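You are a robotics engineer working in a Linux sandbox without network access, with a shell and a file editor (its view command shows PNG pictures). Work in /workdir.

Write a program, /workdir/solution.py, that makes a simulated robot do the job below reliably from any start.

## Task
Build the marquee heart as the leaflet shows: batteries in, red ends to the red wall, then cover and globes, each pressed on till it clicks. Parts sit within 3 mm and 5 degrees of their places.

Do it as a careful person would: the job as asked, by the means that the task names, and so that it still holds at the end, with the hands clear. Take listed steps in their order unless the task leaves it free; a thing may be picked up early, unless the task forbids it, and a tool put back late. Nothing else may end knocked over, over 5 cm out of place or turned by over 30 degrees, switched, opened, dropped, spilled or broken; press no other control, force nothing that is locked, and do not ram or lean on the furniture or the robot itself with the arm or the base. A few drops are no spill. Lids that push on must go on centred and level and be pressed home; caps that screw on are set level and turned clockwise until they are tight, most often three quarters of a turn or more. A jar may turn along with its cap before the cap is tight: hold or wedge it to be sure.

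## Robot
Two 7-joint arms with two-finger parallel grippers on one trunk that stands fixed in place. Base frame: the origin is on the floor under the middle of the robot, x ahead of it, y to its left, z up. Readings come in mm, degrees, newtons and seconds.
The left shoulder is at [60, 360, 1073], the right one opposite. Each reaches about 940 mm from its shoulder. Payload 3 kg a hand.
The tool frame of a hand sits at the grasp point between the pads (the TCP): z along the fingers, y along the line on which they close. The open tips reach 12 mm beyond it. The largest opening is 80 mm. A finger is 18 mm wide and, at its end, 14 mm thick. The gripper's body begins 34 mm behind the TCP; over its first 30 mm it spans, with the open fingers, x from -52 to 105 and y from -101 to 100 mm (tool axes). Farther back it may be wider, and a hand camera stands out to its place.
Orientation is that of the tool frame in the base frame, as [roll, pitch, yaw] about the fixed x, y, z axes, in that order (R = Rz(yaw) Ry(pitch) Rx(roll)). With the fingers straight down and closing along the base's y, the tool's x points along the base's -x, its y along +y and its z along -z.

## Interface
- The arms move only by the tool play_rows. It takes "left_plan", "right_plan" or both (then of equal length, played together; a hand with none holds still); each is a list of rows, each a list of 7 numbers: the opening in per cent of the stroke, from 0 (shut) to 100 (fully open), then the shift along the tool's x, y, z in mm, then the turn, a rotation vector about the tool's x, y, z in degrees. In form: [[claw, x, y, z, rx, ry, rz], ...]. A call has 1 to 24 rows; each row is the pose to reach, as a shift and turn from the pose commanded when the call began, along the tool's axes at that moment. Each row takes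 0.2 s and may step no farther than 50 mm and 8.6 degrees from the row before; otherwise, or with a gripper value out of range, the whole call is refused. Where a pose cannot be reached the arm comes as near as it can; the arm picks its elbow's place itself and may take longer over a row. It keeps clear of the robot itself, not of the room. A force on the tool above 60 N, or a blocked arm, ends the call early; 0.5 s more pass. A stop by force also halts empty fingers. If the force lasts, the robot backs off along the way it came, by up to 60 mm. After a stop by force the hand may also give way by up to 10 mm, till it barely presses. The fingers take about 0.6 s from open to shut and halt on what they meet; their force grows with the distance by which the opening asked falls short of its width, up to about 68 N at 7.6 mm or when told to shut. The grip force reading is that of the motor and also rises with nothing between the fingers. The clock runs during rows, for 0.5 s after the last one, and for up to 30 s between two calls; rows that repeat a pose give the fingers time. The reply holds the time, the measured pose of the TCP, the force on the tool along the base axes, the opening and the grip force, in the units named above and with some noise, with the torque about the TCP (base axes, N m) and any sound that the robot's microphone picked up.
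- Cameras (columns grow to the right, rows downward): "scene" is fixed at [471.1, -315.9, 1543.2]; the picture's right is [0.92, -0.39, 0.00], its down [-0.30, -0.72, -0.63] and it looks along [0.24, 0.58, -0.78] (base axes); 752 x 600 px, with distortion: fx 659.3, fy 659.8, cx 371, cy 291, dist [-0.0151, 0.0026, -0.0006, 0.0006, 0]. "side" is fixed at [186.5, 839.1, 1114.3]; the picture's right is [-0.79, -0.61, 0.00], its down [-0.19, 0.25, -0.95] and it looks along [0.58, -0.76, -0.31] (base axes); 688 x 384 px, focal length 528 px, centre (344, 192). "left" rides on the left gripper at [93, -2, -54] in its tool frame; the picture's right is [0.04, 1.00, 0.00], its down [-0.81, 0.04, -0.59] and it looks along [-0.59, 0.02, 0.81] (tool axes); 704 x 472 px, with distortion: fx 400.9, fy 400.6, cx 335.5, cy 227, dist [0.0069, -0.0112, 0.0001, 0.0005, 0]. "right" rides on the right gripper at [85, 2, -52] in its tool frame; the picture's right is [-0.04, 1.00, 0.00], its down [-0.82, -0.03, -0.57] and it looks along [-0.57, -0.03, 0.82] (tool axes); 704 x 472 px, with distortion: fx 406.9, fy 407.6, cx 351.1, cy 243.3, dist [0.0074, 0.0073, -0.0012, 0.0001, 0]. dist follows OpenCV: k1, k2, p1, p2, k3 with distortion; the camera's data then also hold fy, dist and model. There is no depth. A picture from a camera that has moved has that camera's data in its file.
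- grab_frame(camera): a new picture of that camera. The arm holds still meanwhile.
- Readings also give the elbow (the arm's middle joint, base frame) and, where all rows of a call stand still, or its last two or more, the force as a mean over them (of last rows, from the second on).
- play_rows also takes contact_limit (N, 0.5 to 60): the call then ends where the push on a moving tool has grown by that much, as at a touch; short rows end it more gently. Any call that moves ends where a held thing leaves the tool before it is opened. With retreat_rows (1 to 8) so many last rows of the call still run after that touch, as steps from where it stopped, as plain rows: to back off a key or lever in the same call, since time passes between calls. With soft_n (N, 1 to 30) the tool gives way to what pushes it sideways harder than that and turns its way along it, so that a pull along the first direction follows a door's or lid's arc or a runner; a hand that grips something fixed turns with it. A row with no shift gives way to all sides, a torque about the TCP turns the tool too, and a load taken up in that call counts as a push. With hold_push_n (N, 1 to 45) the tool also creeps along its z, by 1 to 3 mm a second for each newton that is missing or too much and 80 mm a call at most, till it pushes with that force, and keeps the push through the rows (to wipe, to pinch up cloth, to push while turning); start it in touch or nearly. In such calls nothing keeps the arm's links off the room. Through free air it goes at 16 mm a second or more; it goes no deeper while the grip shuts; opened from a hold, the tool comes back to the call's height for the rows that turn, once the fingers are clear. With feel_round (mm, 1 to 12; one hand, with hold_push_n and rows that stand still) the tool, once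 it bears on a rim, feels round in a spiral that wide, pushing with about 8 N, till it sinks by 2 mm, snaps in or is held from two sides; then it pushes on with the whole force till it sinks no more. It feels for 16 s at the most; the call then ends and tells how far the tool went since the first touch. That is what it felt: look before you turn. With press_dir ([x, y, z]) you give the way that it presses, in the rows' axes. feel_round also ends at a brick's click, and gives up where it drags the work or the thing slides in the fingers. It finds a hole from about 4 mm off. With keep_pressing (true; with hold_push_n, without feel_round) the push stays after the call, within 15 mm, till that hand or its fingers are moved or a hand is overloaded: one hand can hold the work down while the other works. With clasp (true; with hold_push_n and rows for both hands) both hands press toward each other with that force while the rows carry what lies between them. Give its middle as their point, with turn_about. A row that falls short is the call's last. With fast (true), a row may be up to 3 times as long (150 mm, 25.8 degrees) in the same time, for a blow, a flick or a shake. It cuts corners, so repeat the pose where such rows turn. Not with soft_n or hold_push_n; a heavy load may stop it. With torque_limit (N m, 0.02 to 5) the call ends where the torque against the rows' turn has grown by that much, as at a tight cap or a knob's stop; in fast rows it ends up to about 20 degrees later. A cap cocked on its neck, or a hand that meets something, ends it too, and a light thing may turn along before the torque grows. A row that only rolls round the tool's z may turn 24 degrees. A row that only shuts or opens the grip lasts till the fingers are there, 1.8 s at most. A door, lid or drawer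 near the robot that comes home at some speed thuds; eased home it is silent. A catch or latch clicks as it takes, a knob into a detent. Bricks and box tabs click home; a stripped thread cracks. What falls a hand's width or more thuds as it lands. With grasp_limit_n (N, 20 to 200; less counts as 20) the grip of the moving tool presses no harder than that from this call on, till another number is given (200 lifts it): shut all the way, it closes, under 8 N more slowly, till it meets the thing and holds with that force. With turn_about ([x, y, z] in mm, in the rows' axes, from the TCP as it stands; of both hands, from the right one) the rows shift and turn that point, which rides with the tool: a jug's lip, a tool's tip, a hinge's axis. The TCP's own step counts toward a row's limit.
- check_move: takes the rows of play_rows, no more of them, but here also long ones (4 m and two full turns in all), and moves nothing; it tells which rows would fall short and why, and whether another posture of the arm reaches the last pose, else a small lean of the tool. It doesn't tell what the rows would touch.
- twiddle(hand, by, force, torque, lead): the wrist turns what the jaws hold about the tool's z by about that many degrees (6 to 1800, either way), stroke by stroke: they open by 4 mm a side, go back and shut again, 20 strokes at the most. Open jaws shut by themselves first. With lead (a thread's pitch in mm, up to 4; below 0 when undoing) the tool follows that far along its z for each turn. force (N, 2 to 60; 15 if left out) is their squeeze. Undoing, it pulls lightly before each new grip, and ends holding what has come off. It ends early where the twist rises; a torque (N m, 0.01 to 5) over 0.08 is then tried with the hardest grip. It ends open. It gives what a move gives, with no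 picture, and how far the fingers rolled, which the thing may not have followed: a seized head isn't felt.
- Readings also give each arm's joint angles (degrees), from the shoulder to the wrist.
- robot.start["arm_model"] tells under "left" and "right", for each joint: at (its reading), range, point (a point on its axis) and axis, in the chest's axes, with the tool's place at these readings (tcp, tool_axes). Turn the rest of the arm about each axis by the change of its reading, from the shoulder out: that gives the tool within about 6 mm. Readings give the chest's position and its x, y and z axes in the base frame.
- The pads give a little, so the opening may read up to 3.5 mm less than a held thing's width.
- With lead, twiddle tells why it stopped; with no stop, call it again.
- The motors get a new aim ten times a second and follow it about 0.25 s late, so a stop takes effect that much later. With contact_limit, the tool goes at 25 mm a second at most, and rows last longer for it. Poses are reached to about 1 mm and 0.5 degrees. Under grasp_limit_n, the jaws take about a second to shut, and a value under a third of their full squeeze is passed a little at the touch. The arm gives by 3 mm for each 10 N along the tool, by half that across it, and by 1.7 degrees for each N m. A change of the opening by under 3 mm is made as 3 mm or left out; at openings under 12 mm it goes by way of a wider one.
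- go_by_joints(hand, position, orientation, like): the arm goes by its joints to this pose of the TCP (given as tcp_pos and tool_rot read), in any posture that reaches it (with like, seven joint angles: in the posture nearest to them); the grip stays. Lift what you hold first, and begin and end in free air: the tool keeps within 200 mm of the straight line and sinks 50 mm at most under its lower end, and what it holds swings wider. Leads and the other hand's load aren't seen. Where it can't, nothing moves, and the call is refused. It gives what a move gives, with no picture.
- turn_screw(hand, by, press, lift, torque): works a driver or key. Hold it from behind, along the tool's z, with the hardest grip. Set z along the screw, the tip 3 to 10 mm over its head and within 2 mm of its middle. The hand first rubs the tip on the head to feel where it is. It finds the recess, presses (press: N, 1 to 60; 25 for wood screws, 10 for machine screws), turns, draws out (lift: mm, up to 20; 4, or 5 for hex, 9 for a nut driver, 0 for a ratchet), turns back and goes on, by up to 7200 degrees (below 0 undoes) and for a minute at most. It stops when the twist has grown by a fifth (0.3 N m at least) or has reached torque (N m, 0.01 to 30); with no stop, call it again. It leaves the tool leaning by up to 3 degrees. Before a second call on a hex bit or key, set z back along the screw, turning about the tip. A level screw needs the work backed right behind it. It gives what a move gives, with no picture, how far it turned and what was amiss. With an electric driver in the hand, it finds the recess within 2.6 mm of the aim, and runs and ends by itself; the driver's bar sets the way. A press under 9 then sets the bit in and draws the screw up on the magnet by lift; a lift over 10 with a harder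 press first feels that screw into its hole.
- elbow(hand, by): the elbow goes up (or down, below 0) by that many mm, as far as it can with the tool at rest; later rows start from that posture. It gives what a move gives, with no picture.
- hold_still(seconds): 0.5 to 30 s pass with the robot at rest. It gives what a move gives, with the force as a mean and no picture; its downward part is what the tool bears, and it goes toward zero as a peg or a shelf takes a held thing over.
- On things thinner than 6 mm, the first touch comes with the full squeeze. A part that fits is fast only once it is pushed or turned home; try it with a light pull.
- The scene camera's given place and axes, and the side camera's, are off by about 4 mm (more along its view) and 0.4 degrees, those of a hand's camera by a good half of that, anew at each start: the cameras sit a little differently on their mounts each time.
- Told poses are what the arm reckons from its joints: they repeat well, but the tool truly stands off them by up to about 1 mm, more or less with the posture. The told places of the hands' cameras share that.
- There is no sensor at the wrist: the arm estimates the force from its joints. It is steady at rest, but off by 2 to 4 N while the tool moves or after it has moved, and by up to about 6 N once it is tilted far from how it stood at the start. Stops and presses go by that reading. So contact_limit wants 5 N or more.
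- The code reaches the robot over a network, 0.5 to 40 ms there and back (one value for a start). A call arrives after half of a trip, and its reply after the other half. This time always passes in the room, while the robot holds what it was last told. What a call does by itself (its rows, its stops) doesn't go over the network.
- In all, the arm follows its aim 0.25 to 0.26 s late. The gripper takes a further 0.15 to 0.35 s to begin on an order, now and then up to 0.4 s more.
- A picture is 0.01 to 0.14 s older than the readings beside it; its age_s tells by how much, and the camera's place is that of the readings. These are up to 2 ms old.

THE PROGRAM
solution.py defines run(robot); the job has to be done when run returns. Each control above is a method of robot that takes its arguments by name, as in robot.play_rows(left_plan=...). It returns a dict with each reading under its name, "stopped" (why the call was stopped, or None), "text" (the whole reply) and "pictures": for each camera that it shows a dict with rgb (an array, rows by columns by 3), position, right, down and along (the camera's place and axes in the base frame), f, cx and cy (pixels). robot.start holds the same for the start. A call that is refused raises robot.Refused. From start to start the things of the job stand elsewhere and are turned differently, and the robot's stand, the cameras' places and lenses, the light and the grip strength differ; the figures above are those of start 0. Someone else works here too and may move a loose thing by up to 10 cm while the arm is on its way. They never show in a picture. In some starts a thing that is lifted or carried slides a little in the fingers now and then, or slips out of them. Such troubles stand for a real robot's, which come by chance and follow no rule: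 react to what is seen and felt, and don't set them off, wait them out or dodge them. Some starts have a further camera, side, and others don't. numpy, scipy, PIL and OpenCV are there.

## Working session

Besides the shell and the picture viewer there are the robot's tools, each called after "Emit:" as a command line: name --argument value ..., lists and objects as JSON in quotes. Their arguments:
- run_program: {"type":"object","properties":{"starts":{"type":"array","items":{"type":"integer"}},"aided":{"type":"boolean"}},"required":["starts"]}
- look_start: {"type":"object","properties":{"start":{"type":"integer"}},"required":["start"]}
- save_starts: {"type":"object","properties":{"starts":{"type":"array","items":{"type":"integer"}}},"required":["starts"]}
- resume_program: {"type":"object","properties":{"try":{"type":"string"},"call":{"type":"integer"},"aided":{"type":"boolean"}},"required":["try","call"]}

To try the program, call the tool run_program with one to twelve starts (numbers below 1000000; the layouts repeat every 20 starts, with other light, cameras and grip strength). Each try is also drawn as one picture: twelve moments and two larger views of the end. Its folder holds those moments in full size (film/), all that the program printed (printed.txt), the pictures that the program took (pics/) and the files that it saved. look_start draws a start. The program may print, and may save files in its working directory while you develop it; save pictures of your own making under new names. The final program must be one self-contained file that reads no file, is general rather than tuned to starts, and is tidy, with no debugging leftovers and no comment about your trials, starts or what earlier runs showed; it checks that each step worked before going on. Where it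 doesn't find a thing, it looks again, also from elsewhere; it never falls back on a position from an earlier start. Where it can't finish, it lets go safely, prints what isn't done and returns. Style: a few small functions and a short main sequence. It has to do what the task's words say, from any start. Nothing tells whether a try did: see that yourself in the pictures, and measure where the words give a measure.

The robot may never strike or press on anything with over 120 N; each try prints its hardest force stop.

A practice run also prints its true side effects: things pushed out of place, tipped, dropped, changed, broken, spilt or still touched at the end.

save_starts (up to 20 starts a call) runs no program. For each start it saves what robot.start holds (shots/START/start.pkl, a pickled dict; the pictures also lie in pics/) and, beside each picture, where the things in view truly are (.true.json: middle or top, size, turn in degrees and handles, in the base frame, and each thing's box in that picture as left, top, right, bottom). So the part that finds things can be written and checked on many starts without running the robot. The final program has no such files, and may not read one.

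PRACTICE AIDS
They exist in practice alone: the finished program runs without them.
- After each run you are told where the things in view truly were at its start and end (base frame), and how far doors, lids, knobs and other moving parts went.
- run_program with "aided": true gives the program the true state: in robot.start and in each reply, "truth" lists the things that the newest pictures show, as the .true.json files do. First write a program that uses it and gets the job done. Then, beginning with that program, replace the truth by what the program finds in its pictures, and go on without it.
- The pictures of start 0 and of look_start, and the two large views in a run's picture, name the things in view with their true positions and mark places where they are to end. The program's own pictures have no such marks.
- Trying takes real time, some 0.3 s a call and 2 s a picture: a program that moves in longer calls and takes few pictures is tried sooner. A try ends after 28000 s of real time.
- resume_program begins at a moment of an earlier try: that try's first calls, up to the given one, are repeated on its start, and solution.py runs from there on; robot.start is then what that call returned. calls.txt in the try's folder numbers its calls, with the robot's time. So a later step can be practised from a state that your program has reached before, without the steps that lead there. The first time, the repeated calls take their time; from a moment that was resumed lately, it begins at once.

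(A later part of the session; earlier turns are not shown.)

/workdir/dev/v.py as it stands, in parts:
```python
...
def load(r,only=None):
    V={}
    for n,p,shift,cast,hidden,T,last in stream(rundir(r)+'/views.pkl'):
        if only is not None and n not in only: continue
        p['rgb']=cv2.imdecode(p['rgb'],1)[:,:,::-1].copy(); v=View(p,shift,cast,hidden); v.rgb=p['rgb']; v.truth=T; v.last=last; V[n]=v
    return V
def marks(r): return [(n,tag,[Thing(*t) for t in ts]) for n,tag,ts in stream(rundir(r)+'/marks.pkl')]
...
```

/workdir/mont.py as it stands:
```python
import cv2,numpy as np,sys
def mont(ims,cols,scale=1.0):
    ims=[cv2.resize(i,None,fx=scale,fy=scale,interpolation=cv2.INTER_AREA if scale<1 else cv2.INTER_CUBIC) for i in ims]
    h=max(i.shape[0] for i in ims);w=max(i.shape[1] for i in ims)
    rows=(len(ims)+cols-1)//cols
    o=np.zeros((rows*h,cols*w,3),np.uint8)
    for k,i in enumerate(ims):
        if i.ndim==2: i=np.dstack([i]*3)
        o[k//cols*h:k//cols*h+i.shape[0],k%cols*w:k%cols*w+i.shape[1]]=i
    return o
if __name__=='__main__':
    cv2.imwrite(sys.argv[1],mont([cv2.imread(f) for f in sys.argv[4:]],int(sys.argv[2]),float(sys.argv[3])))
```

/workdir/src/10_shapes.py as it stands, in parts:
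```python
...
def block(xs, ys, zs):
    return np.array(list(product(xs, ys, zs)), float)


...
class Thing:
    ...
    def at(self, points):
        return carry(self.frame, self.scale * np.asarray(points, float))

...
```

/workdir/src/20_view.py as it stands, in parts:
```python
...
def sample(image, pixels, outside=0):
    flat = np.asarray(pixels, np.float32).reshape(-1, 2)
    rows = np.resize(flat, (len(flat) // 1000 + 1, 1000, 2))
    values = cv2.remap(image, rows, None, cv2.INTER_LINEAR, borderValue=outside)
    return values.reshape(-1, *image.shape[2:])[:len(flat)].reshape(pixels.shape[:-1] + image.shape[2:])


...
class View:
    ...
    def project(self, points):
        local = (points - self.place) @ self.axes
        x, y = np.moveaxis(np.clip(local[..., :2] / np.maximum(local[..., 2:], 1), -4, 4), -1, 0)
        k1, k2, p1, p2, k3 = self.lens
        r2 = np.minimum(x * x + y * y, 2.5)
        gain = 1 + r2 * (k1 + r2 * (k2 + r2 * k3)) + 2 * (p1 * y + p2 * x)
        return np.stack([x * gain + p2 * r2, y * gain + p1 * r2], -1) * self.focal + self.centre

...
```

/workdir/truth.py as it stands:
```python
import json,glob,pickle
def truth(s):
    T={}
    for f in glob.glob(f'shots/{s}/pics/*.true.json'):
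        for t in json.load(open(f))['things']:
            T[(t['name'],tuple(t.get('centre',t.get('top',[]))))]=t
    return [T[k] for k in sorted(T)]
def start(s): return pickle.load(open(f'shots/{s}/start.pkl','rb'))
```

```bash
cd /workdir && cat src/60_job.py; cat dev/debug.py; cat build.py
```

```text
# ---------------------------------------------------------------- the job

TRAVEL = 105  # the height above the table at which a hand crosses it
EASY_REACH = 868  # from a shoulder, along the table
JAMMED = 7.5  # a part that stops this far above its seat has not found it
HELD_PUSH, HARDEST_PUSH = 20, 52  # newtons; the jaws hold the first, the second takes the fingertips
STATIONS = [(690, 210, 1150), (520, 380, 1130), (740, 60, 1060), (720, 480, 1080), (560, 120, 1060)]
ENTRY = {"battery": 10.5, "cover": RIM_TOP + 3.5 - FLOOR, "white": PEG_TOP - DISC_TOP, "gold": PEG_TOP - DISC_TOP}
RESTING = {"battery": BATTERY_ON_REST, "cover": COVER_HALF[2], "white": GLOBE_IN_HOLDER, "gold": GLOBE_IN_HOLDER}

# The steps in the leaflet's order. drop: how far above the seat the jaws must let go for lack of room.
Seat = namedtuple("Seat", "name kind place drop", defaults=[0])
SEATS = [Seat("battery 1", "battery", tuple(BAYS[0])), Seat("battery 2", "battery", tuple(BAYS[1]), 6.5),
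         Seat("cover", "cover", tuple(COVER_SEAT)),
         *[Seat(f"{colour} globe {i + 1}", colour, tuple(socket + (0, 0, DISC_TOP + NECK)))
           for first, colour in enumerate(GLOBES) for i, socket in enumerate(SOCKETS[first::2])]]


class Bench:
    def __init__(self, robot):
        self.arms = [Arm(robot, "left"), Arm(robot, "right")]
        self.heart, self.loose, self.done = None, [], []

    def seated(self, seat):
        return Thing(seat.kind, self.heart.frame @ frame_at(self.heart.scale * np.array(seat.place)), self.heart.scale)

    def park(self, arm):
        parked = hand_at((560, 560 * arm.sign, 1130), 30 * arm.sign, 20)
        if norm((parked - arm.tool)[:3, 3]) > 20:
            arm.travel(parked, 880)

    def go(self, arm, goal):
        self.park(next(other for other in self.arms if other is not arm))
        arm.travel(goal, self.heart.place[2] + TRAVEL if self.heart else 0)

    def look_at(self, arm, place, height, aside=0):
        heading = arm.outward(place)
        tool = hand_at(place + (0, 0, height), heading, 28) @ frame_at((0, aside, 0))
        while arm.stretch(tool) > 690:
            tool = moved(tool, carry(frame_at(yaw=heading), (-10, 0, 0)))
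        self.go(arm, tool)
        return arm.look()

    def nearer(self, place):
        return min(self.arms, key=lambda arm: norm(place - arm.shoulder))

    def measure_heart(self, heart):
        """Gets the kit's size and the table's height from two closer views."""
        views = [self.look_at(self.nearer(heart.place), heart.place, 180, aside) for aside in (80, -80)]
        heart = best_fit(views[:1], heart, (20, 20, 30, 0, 0, 5, 0), 12)
        for reach in (8, 2):
            heart = fit(views, heart, (20, 20, 30, 0, 0, 5, 0.1), reach)
        note("measured", heart, views=views)  #D
        return heart if heart.match > 0.6 else None

    def lacking(self, kind):
        needed = sum(seat.kind == kind and seat not in self.done for seat in SEATS)
        return needed - sum(part.kind == kind for part in self.loose)

    def spot(self, view, kinds):
        """Brings the list of loose parts up to date with what this view shows."""
        finders = {FINDERS[kind] for kind in kinds}
        found = [thing for finder in finders for thing in finder(view, self.heart)
                 if not any(seat.kind == thing.kind and norm(thing.place - self.seated(seat).place) < 20 for seat in self.done)]
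        self.loose = distinct(self.loose + found)

    def survey(self):
        """Looks from one station after another till the heart and all loose parts are found."""
        heart, views, self.loose = None, [], []
        for (x, y, z), arm in product(STATIONS, self.arms):
            station = hand_at((x, y * arm.sign, z), 0, 33)
            self.go(arm, station)
            views.append(arm.look())
            if not heart and self.heart:
                heart = find_heart(views[-1], self.heart.place[2], self.heart.scale, 0)
            elif not heart:
                heart = find_heart(views[-1], 740, 1.0, 25)
                heart = heart and self.measure_heart(heart)
            self.heart = heart or self.heart
            while heart and views:
                last = views[-1]  #D
                self.spot(views.pop(), [kind for kind in FINDERS if self.lacking(kind) > 0])
                note("survey", *self.loose, views=[last])  #D
            if heart and all(self.lacking(kind) <= 0 for kind in FINDERS):
                return
        if not heart:
            raise Miss("the heart is not to be seen")

    def relief(self, without=None):
        return Relief(self.heart, self.loose + [self.seated(seat) for seat in self.done if seat.kind != "battery"], without)

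    def choose(self, seat):
        """The part for this seat that also leaves the other seats of its kind a part in reach."""
        seats = [seat] + [other for other in SEATS if other.kind == seat.kind and other not in [seat, *self.done]]
        parts = [part for part in self.loose if part.kind == seat.kind][:len(seats)]
        if not parts:
            raise Miss("no such part is to be seen")
        relief = self.relief()
        places = [options(self.arms, self.seated(seat), relief) for seat in seats]
        plans = {part: [joined(picks, place) for place in places]
                 for part in parts for picks in [options(self.arms, part, self.relief(part))]}
        order = min(permutations(parts), key=lambda order: sum(plans[part][i].cost for i, part in enumerate(order)))
        plan = plans[order[0]][0]
        note("==", seat.name, plan.arm.side, plan.cost, [(plan.arm.twist(t), plan.arm.stretch(t)) for t in plan[2:]], np.degrees(np.arcsin(plan.pick[2, 0])))  #D
        if plan.cost > 3 * UNFIT:
            raise Miss("neither hand can bring the part to its seat")
        return order[0], plan

    def close_look(self, part, plan):
        """Looks at the part twice on the way down to it and tells where it truly is."""
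        arm, held = plan.arm, inv(plan.pick) @ part.frame
        arm.opening = FULL_OPEN
        self.go(arm, raised(plan.pick, 75))
        views = [arm.look()]
        found = [thing for thing in distinct(FINDERS[part.kind](views[0], self.heart))
                 if thing.kind == part.kind and norm(thing.place - part.place) < 15]
        note("near", *found, views=views)  #D
        if not found:
            raise Miss("the part is no longer there")
        part = part.put(lined_up(part, found[0].frame))
        arm.move(raised(part.frame @ inv(held), 28), 20)
        views.append(arm.look())
        solids, turn = SOLIDS[part.kind][:1], 5 * (part.kind not in GLOBES)
        part = best_fit(views, part, (5, 5, 5, 0, 0, turn, 0), 1.5, solids=solids)
        ray, rise = part.place - views[1].place, self.heart.at((0, 0, RESTING[part.kind]))[2] - part.place[2]
        if abs(rise) < 3.5:
            resting = part.put(moved(part.frame, ray * rise / ray[2]))
            part = best_fit(views[1:], resting, (5, 5, 0.2, 0, 0, turn, 0.003), 1.5, solids=solids)
        note("pick", part, rise, part.scale / self.heart.scale, views=views)  #D
        if part.match < 0.5 or norm(turn_between(part.frame @ inv(held), plan.pick)) > 12:
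            raise Miss("the part has moved")
        return part.put(part.frame, self.heart.scale), part.frame @ inv(held)

    def pick(self, part, plan):
        arm = plan.arm
        self.loose.remove(part)
        part, tool = self.close_look(part, plan)
        width = width_of(part, tool)
        arm.grip(width + 8)
        arm.move(tool, 5, contact_limit=12)
        arm.settle(tool)
        held = inv(arm.tool) @ part.frame
        held[1, 3] = 0
        arm.grip(0)
        note("width", arm.reading("grip_width"), width)  #D
        if not -5 < arm.reading("grip_width") - width < 2:
            arm.grip(width + 8)
            raise Miss("the jaws did not close on the part")
        arm.held, arm.source = part.put(held), part
        arm.move(raised(arm.tool, 20), 7)
        return arm

    def track_heart(self, view, hidden):
        heart = best_fit([view], self.heart, (8, 8, 1, 0, 0, 4, 0), 5,
                         hidden + [cloud for seat in self.done for cloud in self.seated(seat).clouds()])
        note("heart", heart, heart.place - self.heart.place, views=[view])  #D
        if heart.match < 0.6:
            raise Miss("the heart has moved")
        self.heart = heart

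    def put_down(self, arm, spot):
        """Lowers the held part at that spot till it touches, and lets go."""
        tool = placing(arm, spot, self.relief())[1]
        self.go(arm, raised(tool, 30))
        arm.settle(raised(tool, 15))
        arm.glide(raised(tool, -15), 2, contact_limit=6)
        arm.let_go(8)

    def aim(self, arm, seat):
        """Brings the held part over its seat, looking at both; gives the tool's frame at the seat."""
        cost, tool = placing(arm, self.seated(seat), self.relief())
        if cost > 3 * UNFIT:
            self.put_down(arm, arm.source)
            raise Miss("the seat is out of reach with this hold")
        self.go(arm, raised(tool, 45))
        for height in (ENTRY[seat.kind] + 7, ENTRY[seat.kind] + 3):
            view = arm.look()
            held = find_in_hand(view.within(arm.tool), arm.held)
            note("held", held.place, held.place - arm.held.place, held.put(arm.tool @ held.frame), "tilt", norm(turn_between(held.frame, arm.held.frame)), arm.reading("grip_width"), "** slid" * bool(norm(turn_between(held.frame, arm.held.frame)) > 1 or norm(held.place - arm.held.place) > 2.5), views=[view])  #D
            if held.match < 0.45:
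                raise Miss("the part does not show in the hand")
            arm.held = held
            self.track_heart(view, held.put(arm.tool @ held.frame).clouds())
            tool = lined_up(held.put(tool @ held.frame), self.seated(seat).frame) @ inv(held.frame)
            arm.settle(raised(tool, height))
        return tool

    def set_on(self, arm, seat):
        """Lowers the held part into its seat, pushes as hard as the jaws allow and lets go."""
        tool = self.aim(arm, seat)
        rest, arm.clicked = arm.push, False
        note("goal", tool[:3, 3])  #D
        arm.glide(raised(tool, seat.drop), 2, contact_limit=10)
        if not seat.drop:
            arm.press(rest, 8, tool[2, 3] - 2.5)
            if arm.tool[2, 3] > tool[2, 3] + JAMMED:
                arm.feel_for_seat()
                note("** felt", arm.tool[:3, 3] - tool[:3, 3], arm.push - rest, arm.reply["text"][-400:])  #D
            if arm.tool[2, 3] > tool[2, 3] + JAMMED and not arm.clicked:
                raise Miss("the part does not find its seat")
            arm.press(rest, HELD_PUSH, tool[2, 3] - 2.5)
        arm.let_go(3.6 if seat.drop else 7)
        return tool

    def press_home(self, arm, seat, tool):
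        """Sees that the part stands at its seat, and pushes it down with the shut fingertips."""
        view = arm.look()
        self.track_heart(view, self.seated(seat).clouds())
        part = self.seated(seat)
        seen = best_fit([view], part, (2, 2, 5, 0, 0, 0, 0), 4)
        note("after", seen, seen.place - part.place, views=[view])  #D
        if seen.match < 0.4 or norm((seen.place - part.place)[:2]) > 7:
            raise Miss("the part does not stand at its seat")
        touching = fingertips_on(part, tool)
        arm.grip(0)
        arm.settle(raised(touching, 12))
        rest = arm.push
        arm.glide(touching, 2, contact_limit=10)
        arm.press(rest, HARDEST_PUSH, touching[2, 3] - 2.5)
        arm.move(raised(arm.tool, 35), 8)

    def install(self, seat):
        arm = next((arm for arm in self.arms if arm.held), None) or self.pick(*self.choose(seat))
        tool = self.set_on(arm, seat)
        for _ in range(3):
            if not arm.clicked:
                self.press_home(arm, seat, tool)
        if not arm.clicked:
            raise Miss("the part does not click home")
        self.done.append(seat)
        note("after snap")  #D

    def draw_near(self, seat):
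        """Slides the heart a little by its cover if a socket lies at the end of the arms' reach."""
        cover = self.seated(seat)
        way = max(((self.nearer(socket).shoulder - socket) * (1, 1, 0) for socket in self.heart.at(SOCKETS)), key=norm)
        if norm(way) > EASY_REACH:
            holds = options(self.arms, cover, Relief(self.heart, self.loose))
            (arm, *_), (_, tool) = min(holds.items(), key=lambda hold: hold[1][0])
            arm.opening = min(width_of(cover, tool) + 12, FULL_OPEN)
            self.go(arm, raised(tool, 30))
            arm.move(tool, 5, contact_limit=12)
            arm.grip(0)
            arm.glide(moved(tool, way / norm(way) * min(norm(way) - EASY_REACH + 10, 36)), 4, contact_limit=20)
            self.heart = self.heart.put(moved(self.heart.frame, (arm.tool - tool)[:3, 3] * (1, 1, 0)))
            note("** slid heart", (arm.tool - tool)[:3, 3], arm.reading("wrist_force"))  #D
            arm.let_go(7)
            self.track_heart(arm.look(), [])

    def recover(self):
        """After a miss: feels whether a part is still in the hand, and looks for everything anew."""
        for arm in self.arms:
            if arm.held:
                arm.grip(0)
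                if arm.reading("grip_width") < 8:
                    arm.let_go(FULL_OPEN)
                    note("** dropped", views=[arm.look()])  #D
        self.survey()

    def insist(self, step, seat):
        for attempt in range(5):
            try:
                if attempt:
                    self.recover()
                return step(seat)
            except Miss as miss:
                note("MISS", miss)  #D
                print(f"{seat.name}: {miss}")
        raise Miss(f"no way on at the {seat.name}")

    def wake(self):
        """Raises both hands and measures their cameras on the way to the parking places."""
        for arm in self.arms:
            arm.move(hand_at((560, 330 * arm.sign, 1120), 180, 0))
        for arm in self.arms:
            arm.calibrate([hand_at((x, y * arm.sign, 1130), heading * arm.sign, lean)
                           for x, y, heading, lean in ((620, 330, 130, 0), (660, 400, 80, 15), (560, 560, 30, 20))])

    def leave(self):
        for arm in self.arms:
            if arm.held:
                with suppress(Miss):
                    self.put_down(arm, arm.source)
        for arm in self.arms:
            with suppress(Miss):
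                self.park(arm)


def run(robot):
    bench = Bench(robot)
    try:
        bench.wake()
        bench.survey()
        for seat in SEATS:
            bench.insist(bench.install, seat)
            if seat.kind == "cover":
                bench.insist(bench.draw_near, seat)
    except Miss as miss:
        note("SAY", miss)  #D
        print(f"Not done ({miss}):", ", ".join(seat.name for seat in SEATS if seat not in bench.done))
    bench.leave()


# ---- development only
import pickle as _pk, traceback as _tb, time as _time
_LOG = dict(calls=0, t=0, n=0, truth=[], pics=0); _OUT = open("notes.txt", "w")
_NAMES = {'heart': 'marquee heart', 'cover': 'battery cover', 'white': 'white globe', 'gold': 'gold globe', 'battery': 'battery'}
def _fmt(x):
    if isinstance(x, Thing):
        s = f"{x.kind}{_fmt(x.place)} y{bearing(x.frame[:, 0]):.1f} m{x.match:.2f}" + (f" s{x.scale:.3f}" if x.kind == 'heart' else '')
        if abs(x.frame[2, 2]) < .9995: s += f" up{_fmt(x.frame[:3, 2] * 10)}"
        T = [t for t in _LOG['truth'] if t['name'] == _NAMES.get(x.kind) and 'centre' in t]
        if T:
            p = x.at({'heart': (0, 0, 12.75), 'white': (0, 0, -4.93), 'gold': (0, 0, -4.93)}.get(x.kind, (0, 0, 0)))
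            t = min(T, key=lambda t: norm(p - t['centre'])); s += f" err{_fmt(p - t['centre'])}"
        return s
    if isinstance(x, (np.ndarray, list, tuple)) and np.ndim(x): return "[" + " ".join(_fmt(v) for v in x) + "]"
    if isinstance(x, (float, np.floating, np.ndarray)): return f"{x:.2f}" if abs(x) < 1.5 else f"{x:.1f}"
    return str(x)
def note(*a, views=()):
    tags = []
    for v in views:
        tags.append(f"#{v.pic}")
        with open("marks.pkl", "ab") as f: _pk.dump((v.pic, str(a[0]), [(t.kind, t.frame, t.scale, t.match) for t in a if isinstance(t, Thing)]), f)
    print(f"c{_LOG['calls']} t{_LOG['t']:.0f}", *map(_fmt, a), *tags, file=_OUT, flush=True)
_vinit = View.__init__
def _init(self, picture, shift, cast, hidden):
    _vinit(self, picture, shift, cast, hidden); self.pic = _LOG['pics']
    p = dict(picture); p['rgb'] = cv2.imencode('.jpg', p['rgb'][:, :, ::-1], [cv2.IMWRITE_JPEG_QUALITY, 98, cv2.IMWRITE_JPEG_SAMPLING_FACTOR, cv2.IMWRITE_JPEG_SAMPLING_FACTOR_444])[1]
    with open("views.pkl", "ab") as f: _pk.dump((self.pic, p, shift, cast, hidden, _LOG['truth'], _LOG.get('last')), f)
View.__init__ = _init
class _Spy:
    def __init__(s, r): s._r = r; s.start = r.start; s.Refused = r.Refused; s._f = open("moves.txt", "w")
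    def __getattr__(s, n):
        def call(**k):
            r = getattr(s._r, n)(**k); _LOG['calls'] += 1; _LOG['t'] = r.get('t', _LOG['t'])
            if n == 'grab_frame': _LOG['truth'] = r.get('truth') or []; _LOG['pics'] += 1
            else: _LOG['last'] = {a: b for a, b in r.items() if a.startswith(('left_', 'right_'))}
            for h in ('left', 'right'):
                if h + '_plan' in k:
                    print(f"c{_LOG['calls']} t{r['t']}", h[0], len(k[h + '_plan']), _fmt(k[h + '_plan'][-1]), {a: b for a, b in k.items() if 'plan' not in a} or '', '->', *[_fmt(r[h + '_' + q]) for q in ('tcp_pos', 'tool_rot', 'wrist_force', 'grip_width')], 'j7', r[h + '_joint angles'][6], r['stopped'] or '', r.get('heard') or '', file=s._f, flush=True)
            if r.get('heard') not in (None, '', 'snap') or (r.get('stopped') and 'contact_limit' not in k): note('!!', r.get('heard'), r.get('stopped'))
            return r
        return call
_run = run
def run(robot):
    try: _run(_Spy(robot))
    except Exception: note(_tb.format_exc()); print(_tb.format_exc()[-300:])
    note('end cpu', _time.process_time())
import sys,glob,re
s=''.join(open(f).read() for f in sorted(glob.glob('/workdir/src/*.py')))
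if 'final' in sys.argv: s=''.join(l for l in s.splitlines(True) if not l.rstrip().endswith('#D'))
else:
    for f in sys.argv[1:]: s+='\n'+open(f).read()
    s+=open('/workdir/dev/debug.py').read()
compile(s,'s','exec'); open('/workdir/solution.py','w').write(s); print(len(s.splitlines()),'lines')
```

View /workdir/start0/pics/000_scene.png

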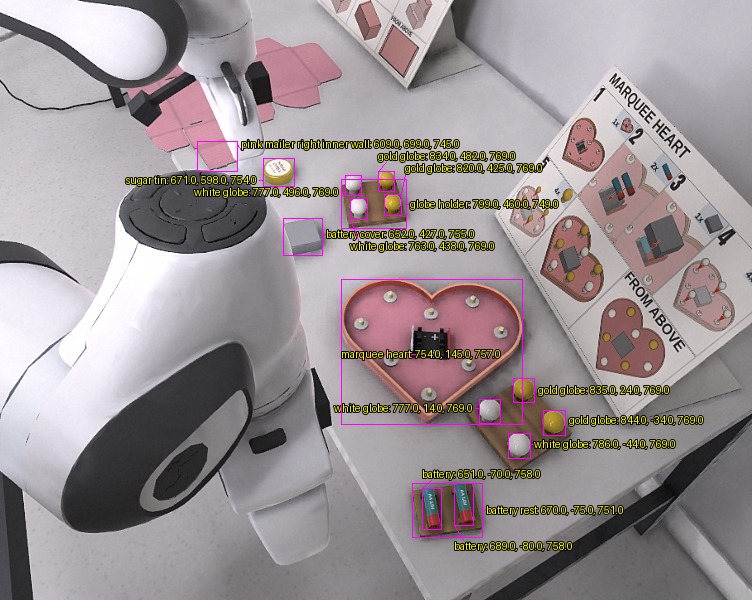

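```bash
cd /workdir && python3 build.py && ls runs | tail -30 && ls dev shots | head -80 && cat dev/sum.py dev/v.py dev/m6.py
```

```text
1031 lines
009_start111
009_start112
009_start113
010_start114
010_start115
010_start116
010_start117
010_start118
010_start128
010_start131
010_start133
011_start128
012_start128
013_start0
013_start109
013_start118
013_start119
014_start200
014_start201
014_start202
014_start203
014_start204
014_start205
014_start206
014_start207
014_start208
014_start209
014_start210
014_start211
015_start208
dev:
base0.py
c1.py
cam.py
debug.py
fit0.py
m1.py
m2.py
m3.py
m4.py
m5.py
m6.py
sum.py
t1.py
t10.py
t11.py
t12.py
t13.py
t2.py
t3.py
t4.py
t5.py
t6.py
t7.py
t8.py
t9.py
v.py
vv.py

shots:
0
1
10
11
12
13
14
15
16
17
18
19
2
20
21
22
23
24
25
26
27
28
29
3
30
31
32
33
34
35
36
37
38
39
4
5
6
7
8
9
"""compact summary of runs: python3 dev/sum.py 008 [-v]"""
import sys,glob,re
for d in sorted(glob.glob(f'/workdir/runs/{sys.argv[1]}*'),key=lambda d:int(d.split('start')[1])):
    L=open(d+'/notes.txt').read().splitlines(); T='\n'.join(L)
    f=lambda pat:[float(x) for x in re.findall(pat,T)]
    mn=lambda pat:'%.2f'%min(f(pat),default=-1)
    print(d.split('/')[-1],'snaps',T.count('after snap'),L[-1],'| min match pick',mn(r' pick .* m(\d\S+)'),'held',mn(r' held .*? m([\d.]+)'),'heart',mn(r' heart heart.* m(\d\S+)'),'after',mn(r' after .* m(\d\S+)'),'s',re.findall(r'measured.* s(\S+)',T))
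    seat=''; hi=[]
    for l in L:
        if ' == ' in l: seat=re.sub(r'(\w)\w*( globe)? ?',r'\1',l.split(' == ')[1].split(' left')[0].split(' right')[0]); 
        if re.search(r'MISS|!!|Error|SAY|\*\*',l): print('    ',seat,l[:230])
        if ' press ' in l:
            P=[(float(a),float(b)) for a,b in re.findall(r'(-?[\d.]+)/(-?\d+)',l)]
            j=max([b for a,b in P if a>5.5],default=-9)
            hi.append(f"{seat}:{P[0][0]:.0f}"+(f"J{j:.0f}" if j>-9 else '')+f">{P[-1][0]:.0f}/{P[-1][1]:.0f}"+('x' if 'NOCLICK' in l else ''))
    if '-v' in sys.argv: print('    ',*hi)
"""python3 dev/v.py RUN cols scale n n:zoom ...  overlay of the marks on the program's pictures"""
import sys; sys.path.insert(0,'/workdir'); sys.path.insert(0,'/workdir/dev')
from t1 import *
def stream(f):
    if not glob.glob(f): return
    with open(f,'rb') as h:
        while True:
            try: yield pickle.load(h)
            except EOFError: return
def rundir(r): return sorted(glob.glob(f'/workdir/runs/*_start{r}'))[-1] if str(r).isdigit() else sorted(glob.glob(f'/workdir/runs/{r}*'))[-1]
def load(r,only=None):
    V={}
    for n,p,shift,cast,hidden,T,last in stream(rundir(r)+'/views.pkl'):
        if only is not None and n not in only: continue
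        p['rgb']=cv2.imdecode(p['rgb'],1)[:,:,::-1].copy(); v=View(p,shift,cast,hidden); v.rgb=p['rgb']; v.truth=T; v.last=last; V[n]=v
    return V
def marks(r): return [(n,tag,[Thing(*t) for t in ts]) for n,tag,ts in stream(rundir(r)+'/marks.pkl')]
if __name__=='__main__':
    r=sys.argv[1]; ims=[]; M=marks(r)
    V=load(r,[int(a.split(':')[0]) for a in sys.argv[4:]])
    for a in sys.argv[4:]:
        n,*z=a.split(':'); v=V[int(n)]; ts=[t for m,tag,x in M if m==int(n) for t in x]
        k=int(z[0].rstrip('n')) if z else 1
        im=draw(v,v.rgb,[] if z and z[0].endswith('n') else ts,k)
        if k>1:
            x,y=(v.project(ts[-1].place)*k).astype(int) if len(z)<2 else (int(z[1])*k,int(z[2])*k); h,w=v.rgb.shape[:2]
            x=int(np.clip(x-w//2,0,im.shape[1]-w)); y=int(np.clip(y-h//2,0,im.shape[0]-h)); im=im[y:y+h,x:x+w].copy()
        cv2.putText(im,n,(4,18),0,.6,(0,0,255),2); ims.append(im)
    cv2.imwrite('/workdir/tmp/a.png',mont(ims,int(sys.argv[2]),float(sys.argv[3])))
def run(robot):
    bench = Bench(robot)
    bench.wake(); bench.survey()
    for seat, (up, part_way) in zip(SEATS[3:], [(0, 0), (30, 0), (50, .15), (50, .5), (10, .02), (50, 0), (50, .8), (50, .3)]):
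        part, plan = bench.choose(seat)
        arm = bench.pick(part, plan)
        arm.move(raised(arm.tool, up * .5))
        start = arm.tool
        way = (plan.place - start)[:3, 3] * (1, 1, 0)
        arm.move(moved(start, way * max(part_way - .1, 0) + (0, 0, up * .5)))
        arm.opening = 60
        arm.glide(moved(arm.tool, way * min(part_way, .3) + (0, 0, 10)))
        arm.held = None
        arm.play([arm.tool] * 10)
        note("drop", seat.name, up, part_way, arm.tool[:3, 3], views=[bench.look_at(arm, arm.tool[:3, 3] * (1, 1, 0) + (0, 0, 750), 150)])
        print(seat.name, [(t['name'][0], t['centre'], t.get('tilt')) for t in _LOG['truth'] if 'globe' in t['name'] and t.get('tilt', 0) > 10])
    bench.survey()
    bench.leave()
```

```bash
cd /workdir && head -30 runs/014_start204/notes.txt | cut -c1-260; cat dev/vv.py; cat dev/t1.py | head -40
```

```text
c8 t10 shift left [1.30 -1.13 3.2] [0.57 0.57 0.66] [1.03 1.00 1.04]
c14 t17 shift right [3.5 -0.95 -5.1] [0.38 0.33 0.17] [1.00 1.00 1.06]
c21 t28 measured heart[668.6 -206.4 730.3] y-54.6 m0.94 s1.002 #8 #9
c21 t28 survey white[749.9 56.0 762.3] y0.0 m1.00 white[807.2 67.0 761.7] y0.0 m1.00 white[761.2 -1.9 760.0] y0.0 m1.00 white[818.7 9.4 760.5] y-0.0 m1.00 battery[647.0 1.6 744.6] y-137.1 m0.87 battery[619.9 30.6 744.6] y-137.1 m0.86 #7
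c23 t34 survey white[749.9 56.0 762.3] y0.0 m1.00 white[807.2 67.0 761.7] y0.0 m1.00 white[761.2 -1.9 760.0] y0.0 m1.00 white[818.7 9.4 760.5] y-0.0 m1.00 gold[691.5 -408.8 760.0] y0.0 m1.00 gold[632.7 -410.7 759.9] y-0.0 m1.00 gold[693.2 -467.8 758.9] y0.0 m0
c26 t40 survey white[749.9 56.0 762.3] y0.0 m1.00 white[807.2 67.0 761.7] y0.0 m1.00 white[761.2 -1.9 760.0] y0.0 m1.00 white[818.7 9.4 760.5] y-0.0 m1.00 gold[691.5 -408.8 760.0] y0.0 m1.00 gold[632.7 -410.7 759.9] y-0.0 m1.00 gold[693.2 -467.8 758.9] y0.0 m0
c29 t44 survey white[749.9 56.0 762.3] y0.0 m1.00 white[807.2 67.0 761.7] y0.0 m1.00 white[761.2 -1.9 760.0] y0.0 m1.00 white[818.7 9.4 760.5] y-0.0 m1.00 gold[691.5 -408.8 760.0] y0.0 m1.00 gold[632.7 -410.7 759.9] y-0.0 m1.00 gold[693.2 -467.8 758.9] y0.0 m0
c29 t44 == battery 1 right 2.3 [[168.8 612.1] [69.3 565.6]] -0.00
c33 t53 near battery[645.6 -0.85 744.6] y-136.9 m0.99 #13
c35 t54 pick battery[645.6 -0.45 744.7] y-136.9 m0.97 -0.80 1.00 #13 #14
c39 t60 width 12.2 13.7
c44 t66 held [-0.14 -0.03 7.9] [-0.08 -0.03 -0.39] battery[682.9 -195.7 797.7] y-54.1 m1.00 tilt 0.00 12.2  #15
c44 t66 heart heart[668.7 -206.7 731.0] y-54.5 m0.91 s1.002 [0.07 -0.37 0.69] #15
c48 t68 held [-0.22 -0.37 7.5] [-0.07 -0.34 -0.37] battery[682.4 -196.9 771.4] y-54.6 m1.00 tilt 0.00 12.2  #16
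c48 t68 heart heart[668.8 -206.6 730.8] y-54.5 m0.88 s1.002 [0.07 0.12 -0.14] #16
c49 t70 goal [682.5 -197.1 760.5]
c52 t73 press 2.1/2 0.0/6 snap eased 1.30 [-0.80 0.00]
c53 t74 press 0.0/1 snap eased -1.7 [-0.30 0.20]
c55 t77 after snap
c55 t77 == battery 2 right 2.3 [[172.0 605.5] [68.3 540.4]] -0.00
c59 t82 near battery[618.9 27.7 744.5] y-137.0 m0.99 #17
c61 t84 pick battery[618.5 27.6 745.2] y-136.9 m0.95 -0.10 1.00 #17 #18
c65 t89 width 12.2 13.7
c70 t95 held [-0.24 -0.25 8.1] [-0.11 -0.25 -0.29] battery[660.1 -213.5 798.8] y-54.4 m1.00 tilt 0.00 12.2  #19
c70 t95 heart heart[668.9 -207.2 731.1] y-54.4 m0.92 s1.002 [0.12 -0.60 0.30] #19
c74 t98 held [-0.22 -0.32 8.1] [0.02 -0.06 0.03] battery[660.4 -213.8 771.5] y-54.5 m1.00 tilt 0.00 12.2  #20
c74 t98 heart heart[668.9 -207.3 730.6] y-54.4 m0.91 s1.002 [-0.05 -0.10 -0.51] #20
c75 t99 goal [660.2 -213.7 760.8]
c79 t103 heart heart[672.6 -204.7 730.1] y-54.4 m0.93 s1.002 [3.8 2.7 -0.50] #21
c79 t103 after battery[664.8 -212.7 760.2] y-54.4 m0.75 [0.58 -2.0 7.9] #21
"""python3 dev/vv.py cols scale run/n[:zoom[n][:x:y]] ..."""
import sys; sys.path.insert(0,'/workdir/dev')
from v import *
ims=[]
for a in sys.argv[3:]:
    r,a=a.split('/'); n,*z=a.split(':'); v=load(r,[int(n)])[int(n)]; ts=[t for m,tag,x in marks(r) if m==int(n) for t in x]
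    k=int(z[0].rstrip('n')) if z else 1
    im=draw(v,v.rgb,[] if z and z[0].endswith('n') else ts,k)
    if k>1:
        c=[t for t in ts if t.kind!='heart'] or ts
        x,y=(v.project(c[-1].place)*k).astype(int) if len(z)<2 else (int(z[1])*k,int(z[2])*k); h,w=440,500
        x=int(np.clip(x-w//2,0,im.shape[1]-w)); y=int(np.clip(y-h//2,0,im.shape[0]-h)); im=im[y:y+h,x:x+w].copy()
    cv2.putText(im,r+'/'+n,(4,18),0,.6,(0,0,255),2); ims.append(im)
cv2.imwrite('/workdir/tmp/a.png',mont(ims,int(sys.argv[1]),float(sys.argv[2])))
import sys,glob,pickle,time; sys.path.insert(0,'.')
exec(''.join(open(f).read() for f in sorted(glob.glob('src/[123]*.py'))))
from truth import truth,start
from mont import mont
np.set_printoptions(precision=1,suppress=True,linewidth=170)
def draw(v,rgb,things,k=1):
    im=cv2.resize(rgb[:,:,::-1],None,fx=k,fy=k,interpolation=cv2.INTER_CUBIC)
    e=cv2.resize((v.free-cv2.erode(v.free,np.ones((3,3)))),None,fx=k,fy=k)>.7; im[e]=(0,255,255)
    for t in things:
        for c in t.clouds():
            for p in outline(v,c)[1]: cv2.circle(im,tuple(np.rint((p+.5)*k-.5).astype(int)),0 if k==1 else 1,(255,0,0) if t.match>.5 else (0,0,255),-1)
        cv2.putText(im,f'{t.kind[:2]}{t.match:.2f}',tuple((v.project(t.place)*k).astype(int)),0,.45,(0,90,0),1)
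    return im
if __name__=='__main__':
  if sys.argv[1]=='pads':
    D=[]
    for s in range(40):
        st=start(s)
        for h in ('left','right'):
            p=st['pictures'][h]; r=st[h+'_tool_rot']; tool=frame_at(st[h+'_tcp_pos'],r[2],r[1],r[0])
            d,m=camera_shift(View(p,0,colour_cast(p['rgb']),[]),tool,80); D.append([*d,m])
    D=np.array(D); np.set_printoptions(precision=2); print(D.mean(0),D.std(0),np.sort(D[:,3])[:10])
    for s in range(40,50):
        L=pickle.load(open(f'runs/005_start{s}/log.pkl','rb'))
        for h in ('left','right'):
            D=[]
            for l in L:
                if l['side']!=h: continue
                tool=np.eye(4);tool[:3,:3]=l['rot'];tool[:3,3]=l['pos']
                d,m=camera_shift(View(l['pic'],0,np.ones(3),[]),tool,l['w']); D.append([*d,m])
            print(s,h,np.median(D,0),np.ptp(D,axis=0))
  else:
    ims=[]
    for s in map(int,sys.argv[1:]):
        L=pickle.load(open(f'runs/005_start{s}/log.pkl','rb')); T=truth(s%20)+truth(s%20+20)+[t for l in L for t in l['truth']]
        H=[t for t in T if t['name']=='marquee heart'][0]; sc=H['size'][0]/265
        heart=Thing('heart',frame_at(np.array(H['centre'])-[0,0,12.75*sc],H['yaw']),sc); cal={}
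        for l in L:
            tool=np.eye(4);tool[:3,:3]=l['rot'];tool[:3,3]=l['pos']; p=l['pic']
            if l['side'] not in cal:
```

```bash
cd /workdir && python3 dev/vv.py 3 1 014_start204/8:3n 014_start204/9:3n 014_start201/8:3n 014_start201/9:3n 014_start207/8:3n 014_start207/9:3n; grep -h measured runs/014*/notes.txt
```

```text
c20 t25 measured heart[754.8 146.7 745.9] y-27.5 m0.94 s1.000 #8 #9
c20 t27 measured heart[729.0 126.8 746.6] y-30.6 m0.94 s1.032 #8 #9
c115 t148 !! None stopped in row 1 (left hand): it sank and bears again, or is held from two sides; the commanded pose is now the measured one
stopped in row 1 (left hand): it sank and bears again, or is held from two sides; the commanded pose is now the measured one
c21 t30 measured heart[754.2 -219.4 741.3] y-92.8 m0.96 s1.027 #8 #9
c20 t25 measured heart[713.8 82.1 748.9] y-48.0 m0.96 s1.041 #8 #9
c21 t28 measured heart[668.6 -206.4 730.3] y-54.6 m0.94 s1.002 #8 #9
c420 t493 !! snap stopped in row 2 (right hand): the force on the tool passed its limit at 60 N (the readings are from after the stop); the commanded pose is now the measured one
c21 t30 measured heart[741.0 -63.5 736.3] y-153.7 m0.95 s1.035 #8 #9
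c20 t24 measured heart[762.9 21.3 743.5] y-99.5 m0.96 s1.020 #8 #9
c20 t25 measured heart[771.9 121.8 734.7] y-109.5 m0.90 s1.026 #8 #9
c20 t24 measured heart[710.6 142.0 738.5] y-127.5 m0.93 s1.042 #8 #9
c20 t26 measured heart[714.6 0.50 729.0] y-100.4 m0.93 s1.011 #8 #9
c21 t29 measured heart[755.4 -40.9 747.4] y-95.4 m0.96 s1.032 #8 #9
c21 t30 measured heart[676.1 -102.8 739.3] y-74.9 m0.98 s0.992 #8 #9
```

View /workdir/tmp/a.png

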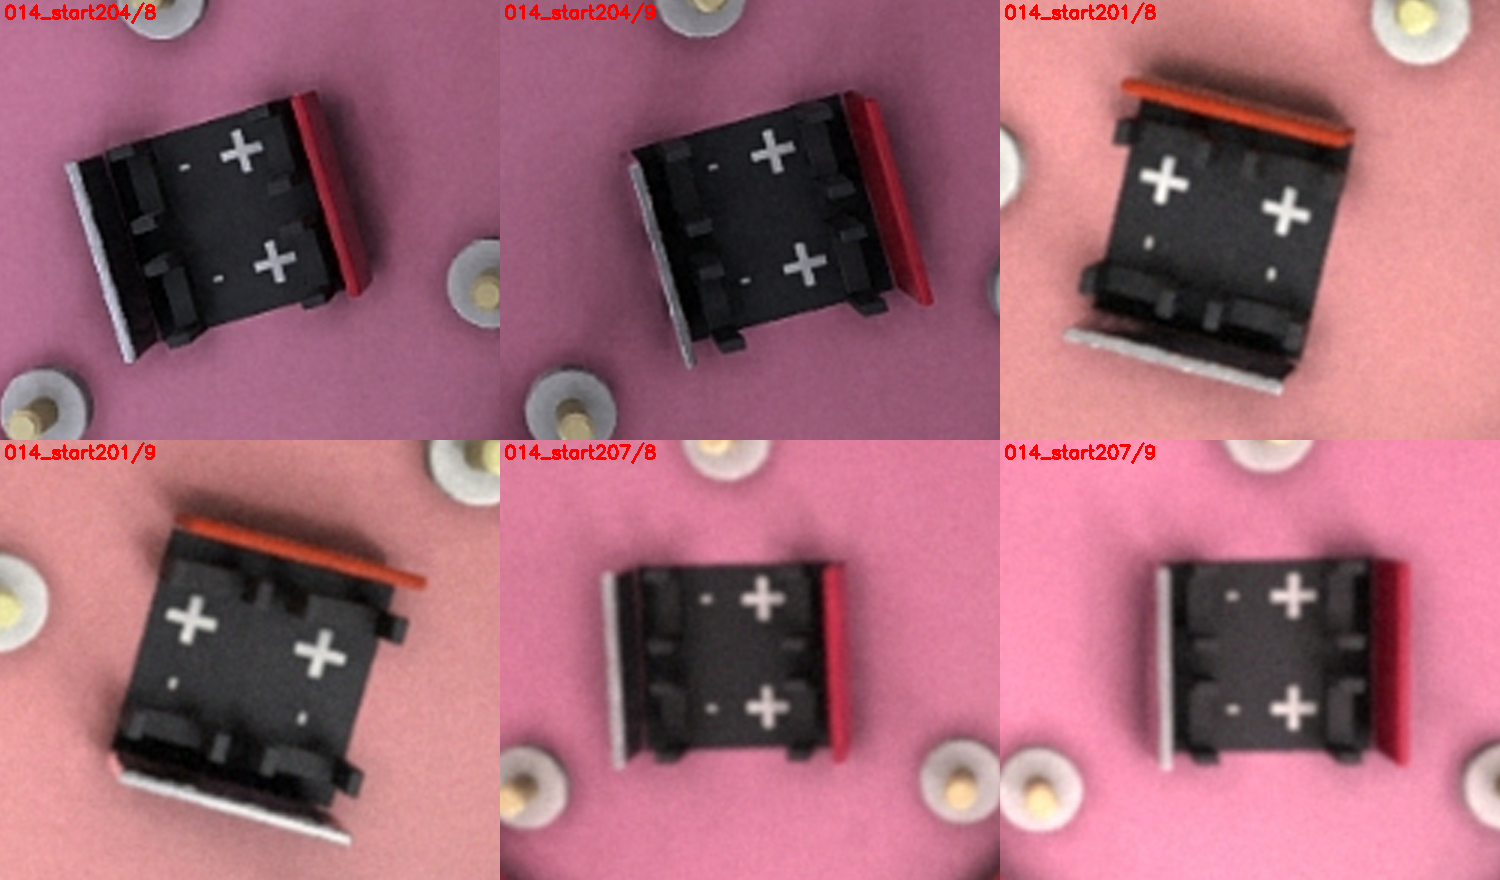

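```bash
cd /workdir && cat > dev/t14.py <<'E'
import sys; sys.path.insert(0,'/workdir/dev')
from v import *
np.set_printoptions(precision=2)
R=[d.split('/')[-1] for d in sorted(glob.glob('/workdir/runs/01[034]*'))]
acc=[]
for r in R:
    M=[(n,ts[0]) for n,tag,ts in marks(r) if tag=='measured']
    V=load(r,[n for n,_ in M]); out=[]
    for n,h in M:
        v=V[n]
        acc.append([[ sample(v.red,v.project(h.at(block([x],range(-15,22,3),[z])))).mean()-sample(v.red,v.project(h.at(block([-x],range(-15,22,3),[z])))).mean() for x in np.arange(24,31)] for z in range(22,34,2)])
        out+= [sample(v.red,v.project(h.at(block([x],range(-15,22,3),[28])))).mean() for x in (27,-27)]
    print(r,np.array(out))
print(np.min(acc,0))
E
python3 dev/t14.py
```

```text
010_start114 [0.75 0.27 0.58 0.04]
010_start115 [0.87 0.18 0.44 0.01]
010_start116 [0.82 0.31 0.7  0.06]
010_start117 [0.91 0.12 0.59 0.04]
010_start118 [0.64 0.04 0.57 0.02]
010_start128 [ 0.77  0.16  0.4  -0.01]
010_start131 [0.88 0.26 0.59 0.04]
010_start133 [0.92 0.29 0.54 0.02]
013_start0 [0.93 0.25 0.89 0.16]
013_start109 [0.94 0.35 0.42 0.01]
013_start118 [0.59 0.03 0.61 0.04]
013_start119 [0.56 0.05 0.5  0.  ]
014_start200 [1.05 0.29 1.03 0.15]
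014_start201 [0.97 0.23 0.89 0.13]
014_start202 [0.69 0.15 0.45 0.01]
014_start203 [0.87 0.31 0.82 0.08]
014_start204 [1.04 0.35 0.93 0.05]
014_start205 [ 0.48 -0.01  0.66  0.04]
014_start206 [0.91 0.24 0.5  0.03]
014_start207 [1.07 0.26 0.51 0.  ]
014_start208 [0.79 0.16 0.37 0.01]
014_start209 [0.84 0.27 0.54 0.02]
014_start210 [0.77 0.13 0.51 0.01]
014_start211 [0.87 0.25 0.55 0.02]
[[ 0.16  0.47  0.65  0.63  0.3   0.03 -0.08]
 [ 0.14  0.52  0.66  0.55  0.24 -0.06 -0.1 ]
 [ 0.1   0.54  0.64  0.47  0.17 -0.07 -0.11]
 [ 0.1   0.5   0.53  0.36  0.17 -0.05 -0.1 ]
 [ 0.06  0.16  0.39  0.31  0.21 -0.   -0.1 ]
 [-0.05 -0.18  0.17  0.31  0.18  0.04 -0.09]]
```

```bash
cd /workdir && cat dev/t7.py; cat truth.py; cat ed.py; python3 - <<'E'
from truth import truth
import numpy as np
for s in range(20):
    T=truth(s)+truth(s+20); seen={}
    for t in T:
        if t['name'] in('marquee heart','battery cover','globe holder','battery rest') and 'centre' in t:
            k=(t['name'],round(t['centre'][0]/60),round(t['centre'][1]/60))
            if not any(k[0]==n and np.hypot(c[0]-t['centre'][0],c[1]-t['centre'][1])<40 for n,c,_ in seen.values()): seen[k]=(t['name'],t['centre'],t['yaw'])
    print(s,*[f"{n.split()[1]}({c[0]:.0f},{c[1]:.0f}{',%.0f'%y if 'heart' in n else ''})" for n,c,y in sorted(seen.values(),key=lambda v:v[0],reverse=True)])
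E
```

```text
import sys,glob,pickle,time; sys.path.insert(0,'.')
exec(''.join(open(f).read() for f in sorted(glob.glob('src/*.py'))))
from truth import truth,start
def note(*a,**k): pass
class R: pass
def bench(s):
    T=truth(s)+truth(s+20)
    if s<10: T+=[t for l in pickle.load(open(f'runs/005_start4{s}/log.pkl','rb')) for t in l['truth']]
    H=[t for t in T if t['name']=='marquee heart'][0]; sc=H['size'][0]/265
    r=R(); r.start=start(s); b=Bench(r); b.heart=Thing('heart',frame_at(np.array(H['centre'])-[0,0,12.75*sc],H['yaw']),sc)
    K={'battery cover':('cover',11.08),'white globe':('white',30),'gold globe':('gold',30),'battery':('battery',14.3)}
    b.loose=distinct(Thing(K[t['name']][0],frame_at((*t['centre'][:2],b.heart.place[2]+sc*K[t['name']][1]),t['yaw']*('globe' not in t['name'])),sc,1) for t in T if t['name'] in K)
    return b,T
if __name__=='__main__':
  for s in range(20):
    b,T=bench(s); out=[]; t0=time.time()
    for seat in SEATS:
        part,p=b.choose(seat); b.loose.remove(part); b.done.append(seat)
        o=f'{p.arm.side[0]}{p.cost:.0f}'
        if p.cost>12: o+=f"({seat.name[0]}{seat.name[-1]} l{np.degrees(np.arcsin(p.pick[2,0])):.0f} "+' '.join(f'{p.arm.twist(t):.0f}/{p.arm.stretch(t):.0f}' for t in (p.pick,p.place))+')'
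        out.append(o)
    L=[t for t in T if t['name']=='leaflet' and abs(t['centre'][1]-b.heart.place[1])<330]
    print(s,*out,'| leaf',[(int(t['centre'][0]-b.heart.place[0]),int(t['centre'][1]-b.heart.place[1]),int(t['yaw'])) for t in L[:1]])
import json,glob,pickle
def truth(s):
    T={}
    for f in glob.glob(f'shots/{s}/pics/*.true.json'):
        for t in json.load(open(f))['things']:
            T[(t['name'],tuple(t.get('centre',t.get('top',[]))))]=t
    return [T[k] for k in sorted(T)]
def start(s): return pickle.load(open(f'shots/{s}/start.pkl','rb'))
import glob
def rep(a,b,n=1):
    hits=[f for f in sorted(glob.glob('/workdir/src/*.py')) if a in open(f).read()]
    total=sum(open(f).read().count(a) for f in hits)
    assert total==n,(total,a)
    for f in hits: s=open(f).read(); open(f,'w').write(s.replace(a,b))
def between(a,b,new):
    """replace from the start of a up to (not including) b"""
    f,=[f for f in sorted(glob.glob('/workdir/src/*.py')) if a in open(f).read()]
    s=open(f).read(); assert s.count(a)==1,a; i=s.index(a); j=s.index(b,i+len(a)) if b else len(s)
    open(f,'w').write(s[:i]+new+s[j:])
0 heart(754,145,-27) holder(799,460) rest(670,-75) cover(652,427)
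1 heart(727,126,-31) holder(754,-65) holder(762,394) rest(586,-96) cover(592,401)
2 holder(670,-440) cover(661,55)
3 heart(713,82,-48) holder(770,415) holder(820,-126) rest(646,323) cover(699,-162)
4 heart(668,-207,-55) holder(662,-438) holder(783,30) rest(631,14) cover(485,-454)
5 heart(740,-62,-153) holder(629,-282) holder(796,186) rest(636,158) cover(774,-361)
6 heart(761,20,-100) holder(752,-249) holder(821,229) rest(663,211) cover(604,-250)
7 heart(771,122,-110) holder(790,358) holder(772,-157) rest(608,-127) cover(632,308)
8 heart(709,142,-127) holder(690,-96) cover(586,-120)
9 heart(714,2,-100) holder(783,-264) holder(786,257) rest(650,263) cover(646,-261)
10 heart(755,-41,-96) holder(741,-296) holder(798,160) rest(616,-221) cover(682,216)
11 heart(675,-103,-75) holder(739,-368) holder(792,94) rest(682,182) cover(589,-349)
12 heart(702,-32,-101) holder(787,-254) holder(829,212) rest(630,-242) cover(605,215)
13 heart(743,-9,-99) holder(646,-295) holder(754,242) rest(599,172) cover(543,-195)
14 heart(712,-3,-54) holder(729,-240) holder(762,224) rest(605,244) cover(613,-159)
15 heart(718,71,-147) holder(719,-219) holder(811,266) rest(664,294) cover(572,-213)
16 heart(685,-55,-51) holder(769,217) rest(636,206) cover(564,-269)
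17 heart(782,-174,-115) holder(674,-380) holder(798,86) rest(566,-316) cover(685,91)
18 heart(697,-155,-146) holder(700,-456) holder(810,4) rest(659,46) cover(544,-409)
19 heart(794,-49,-129) holder(778,-340) holder(827,124) rest(660,136) cover(671,-286)
```

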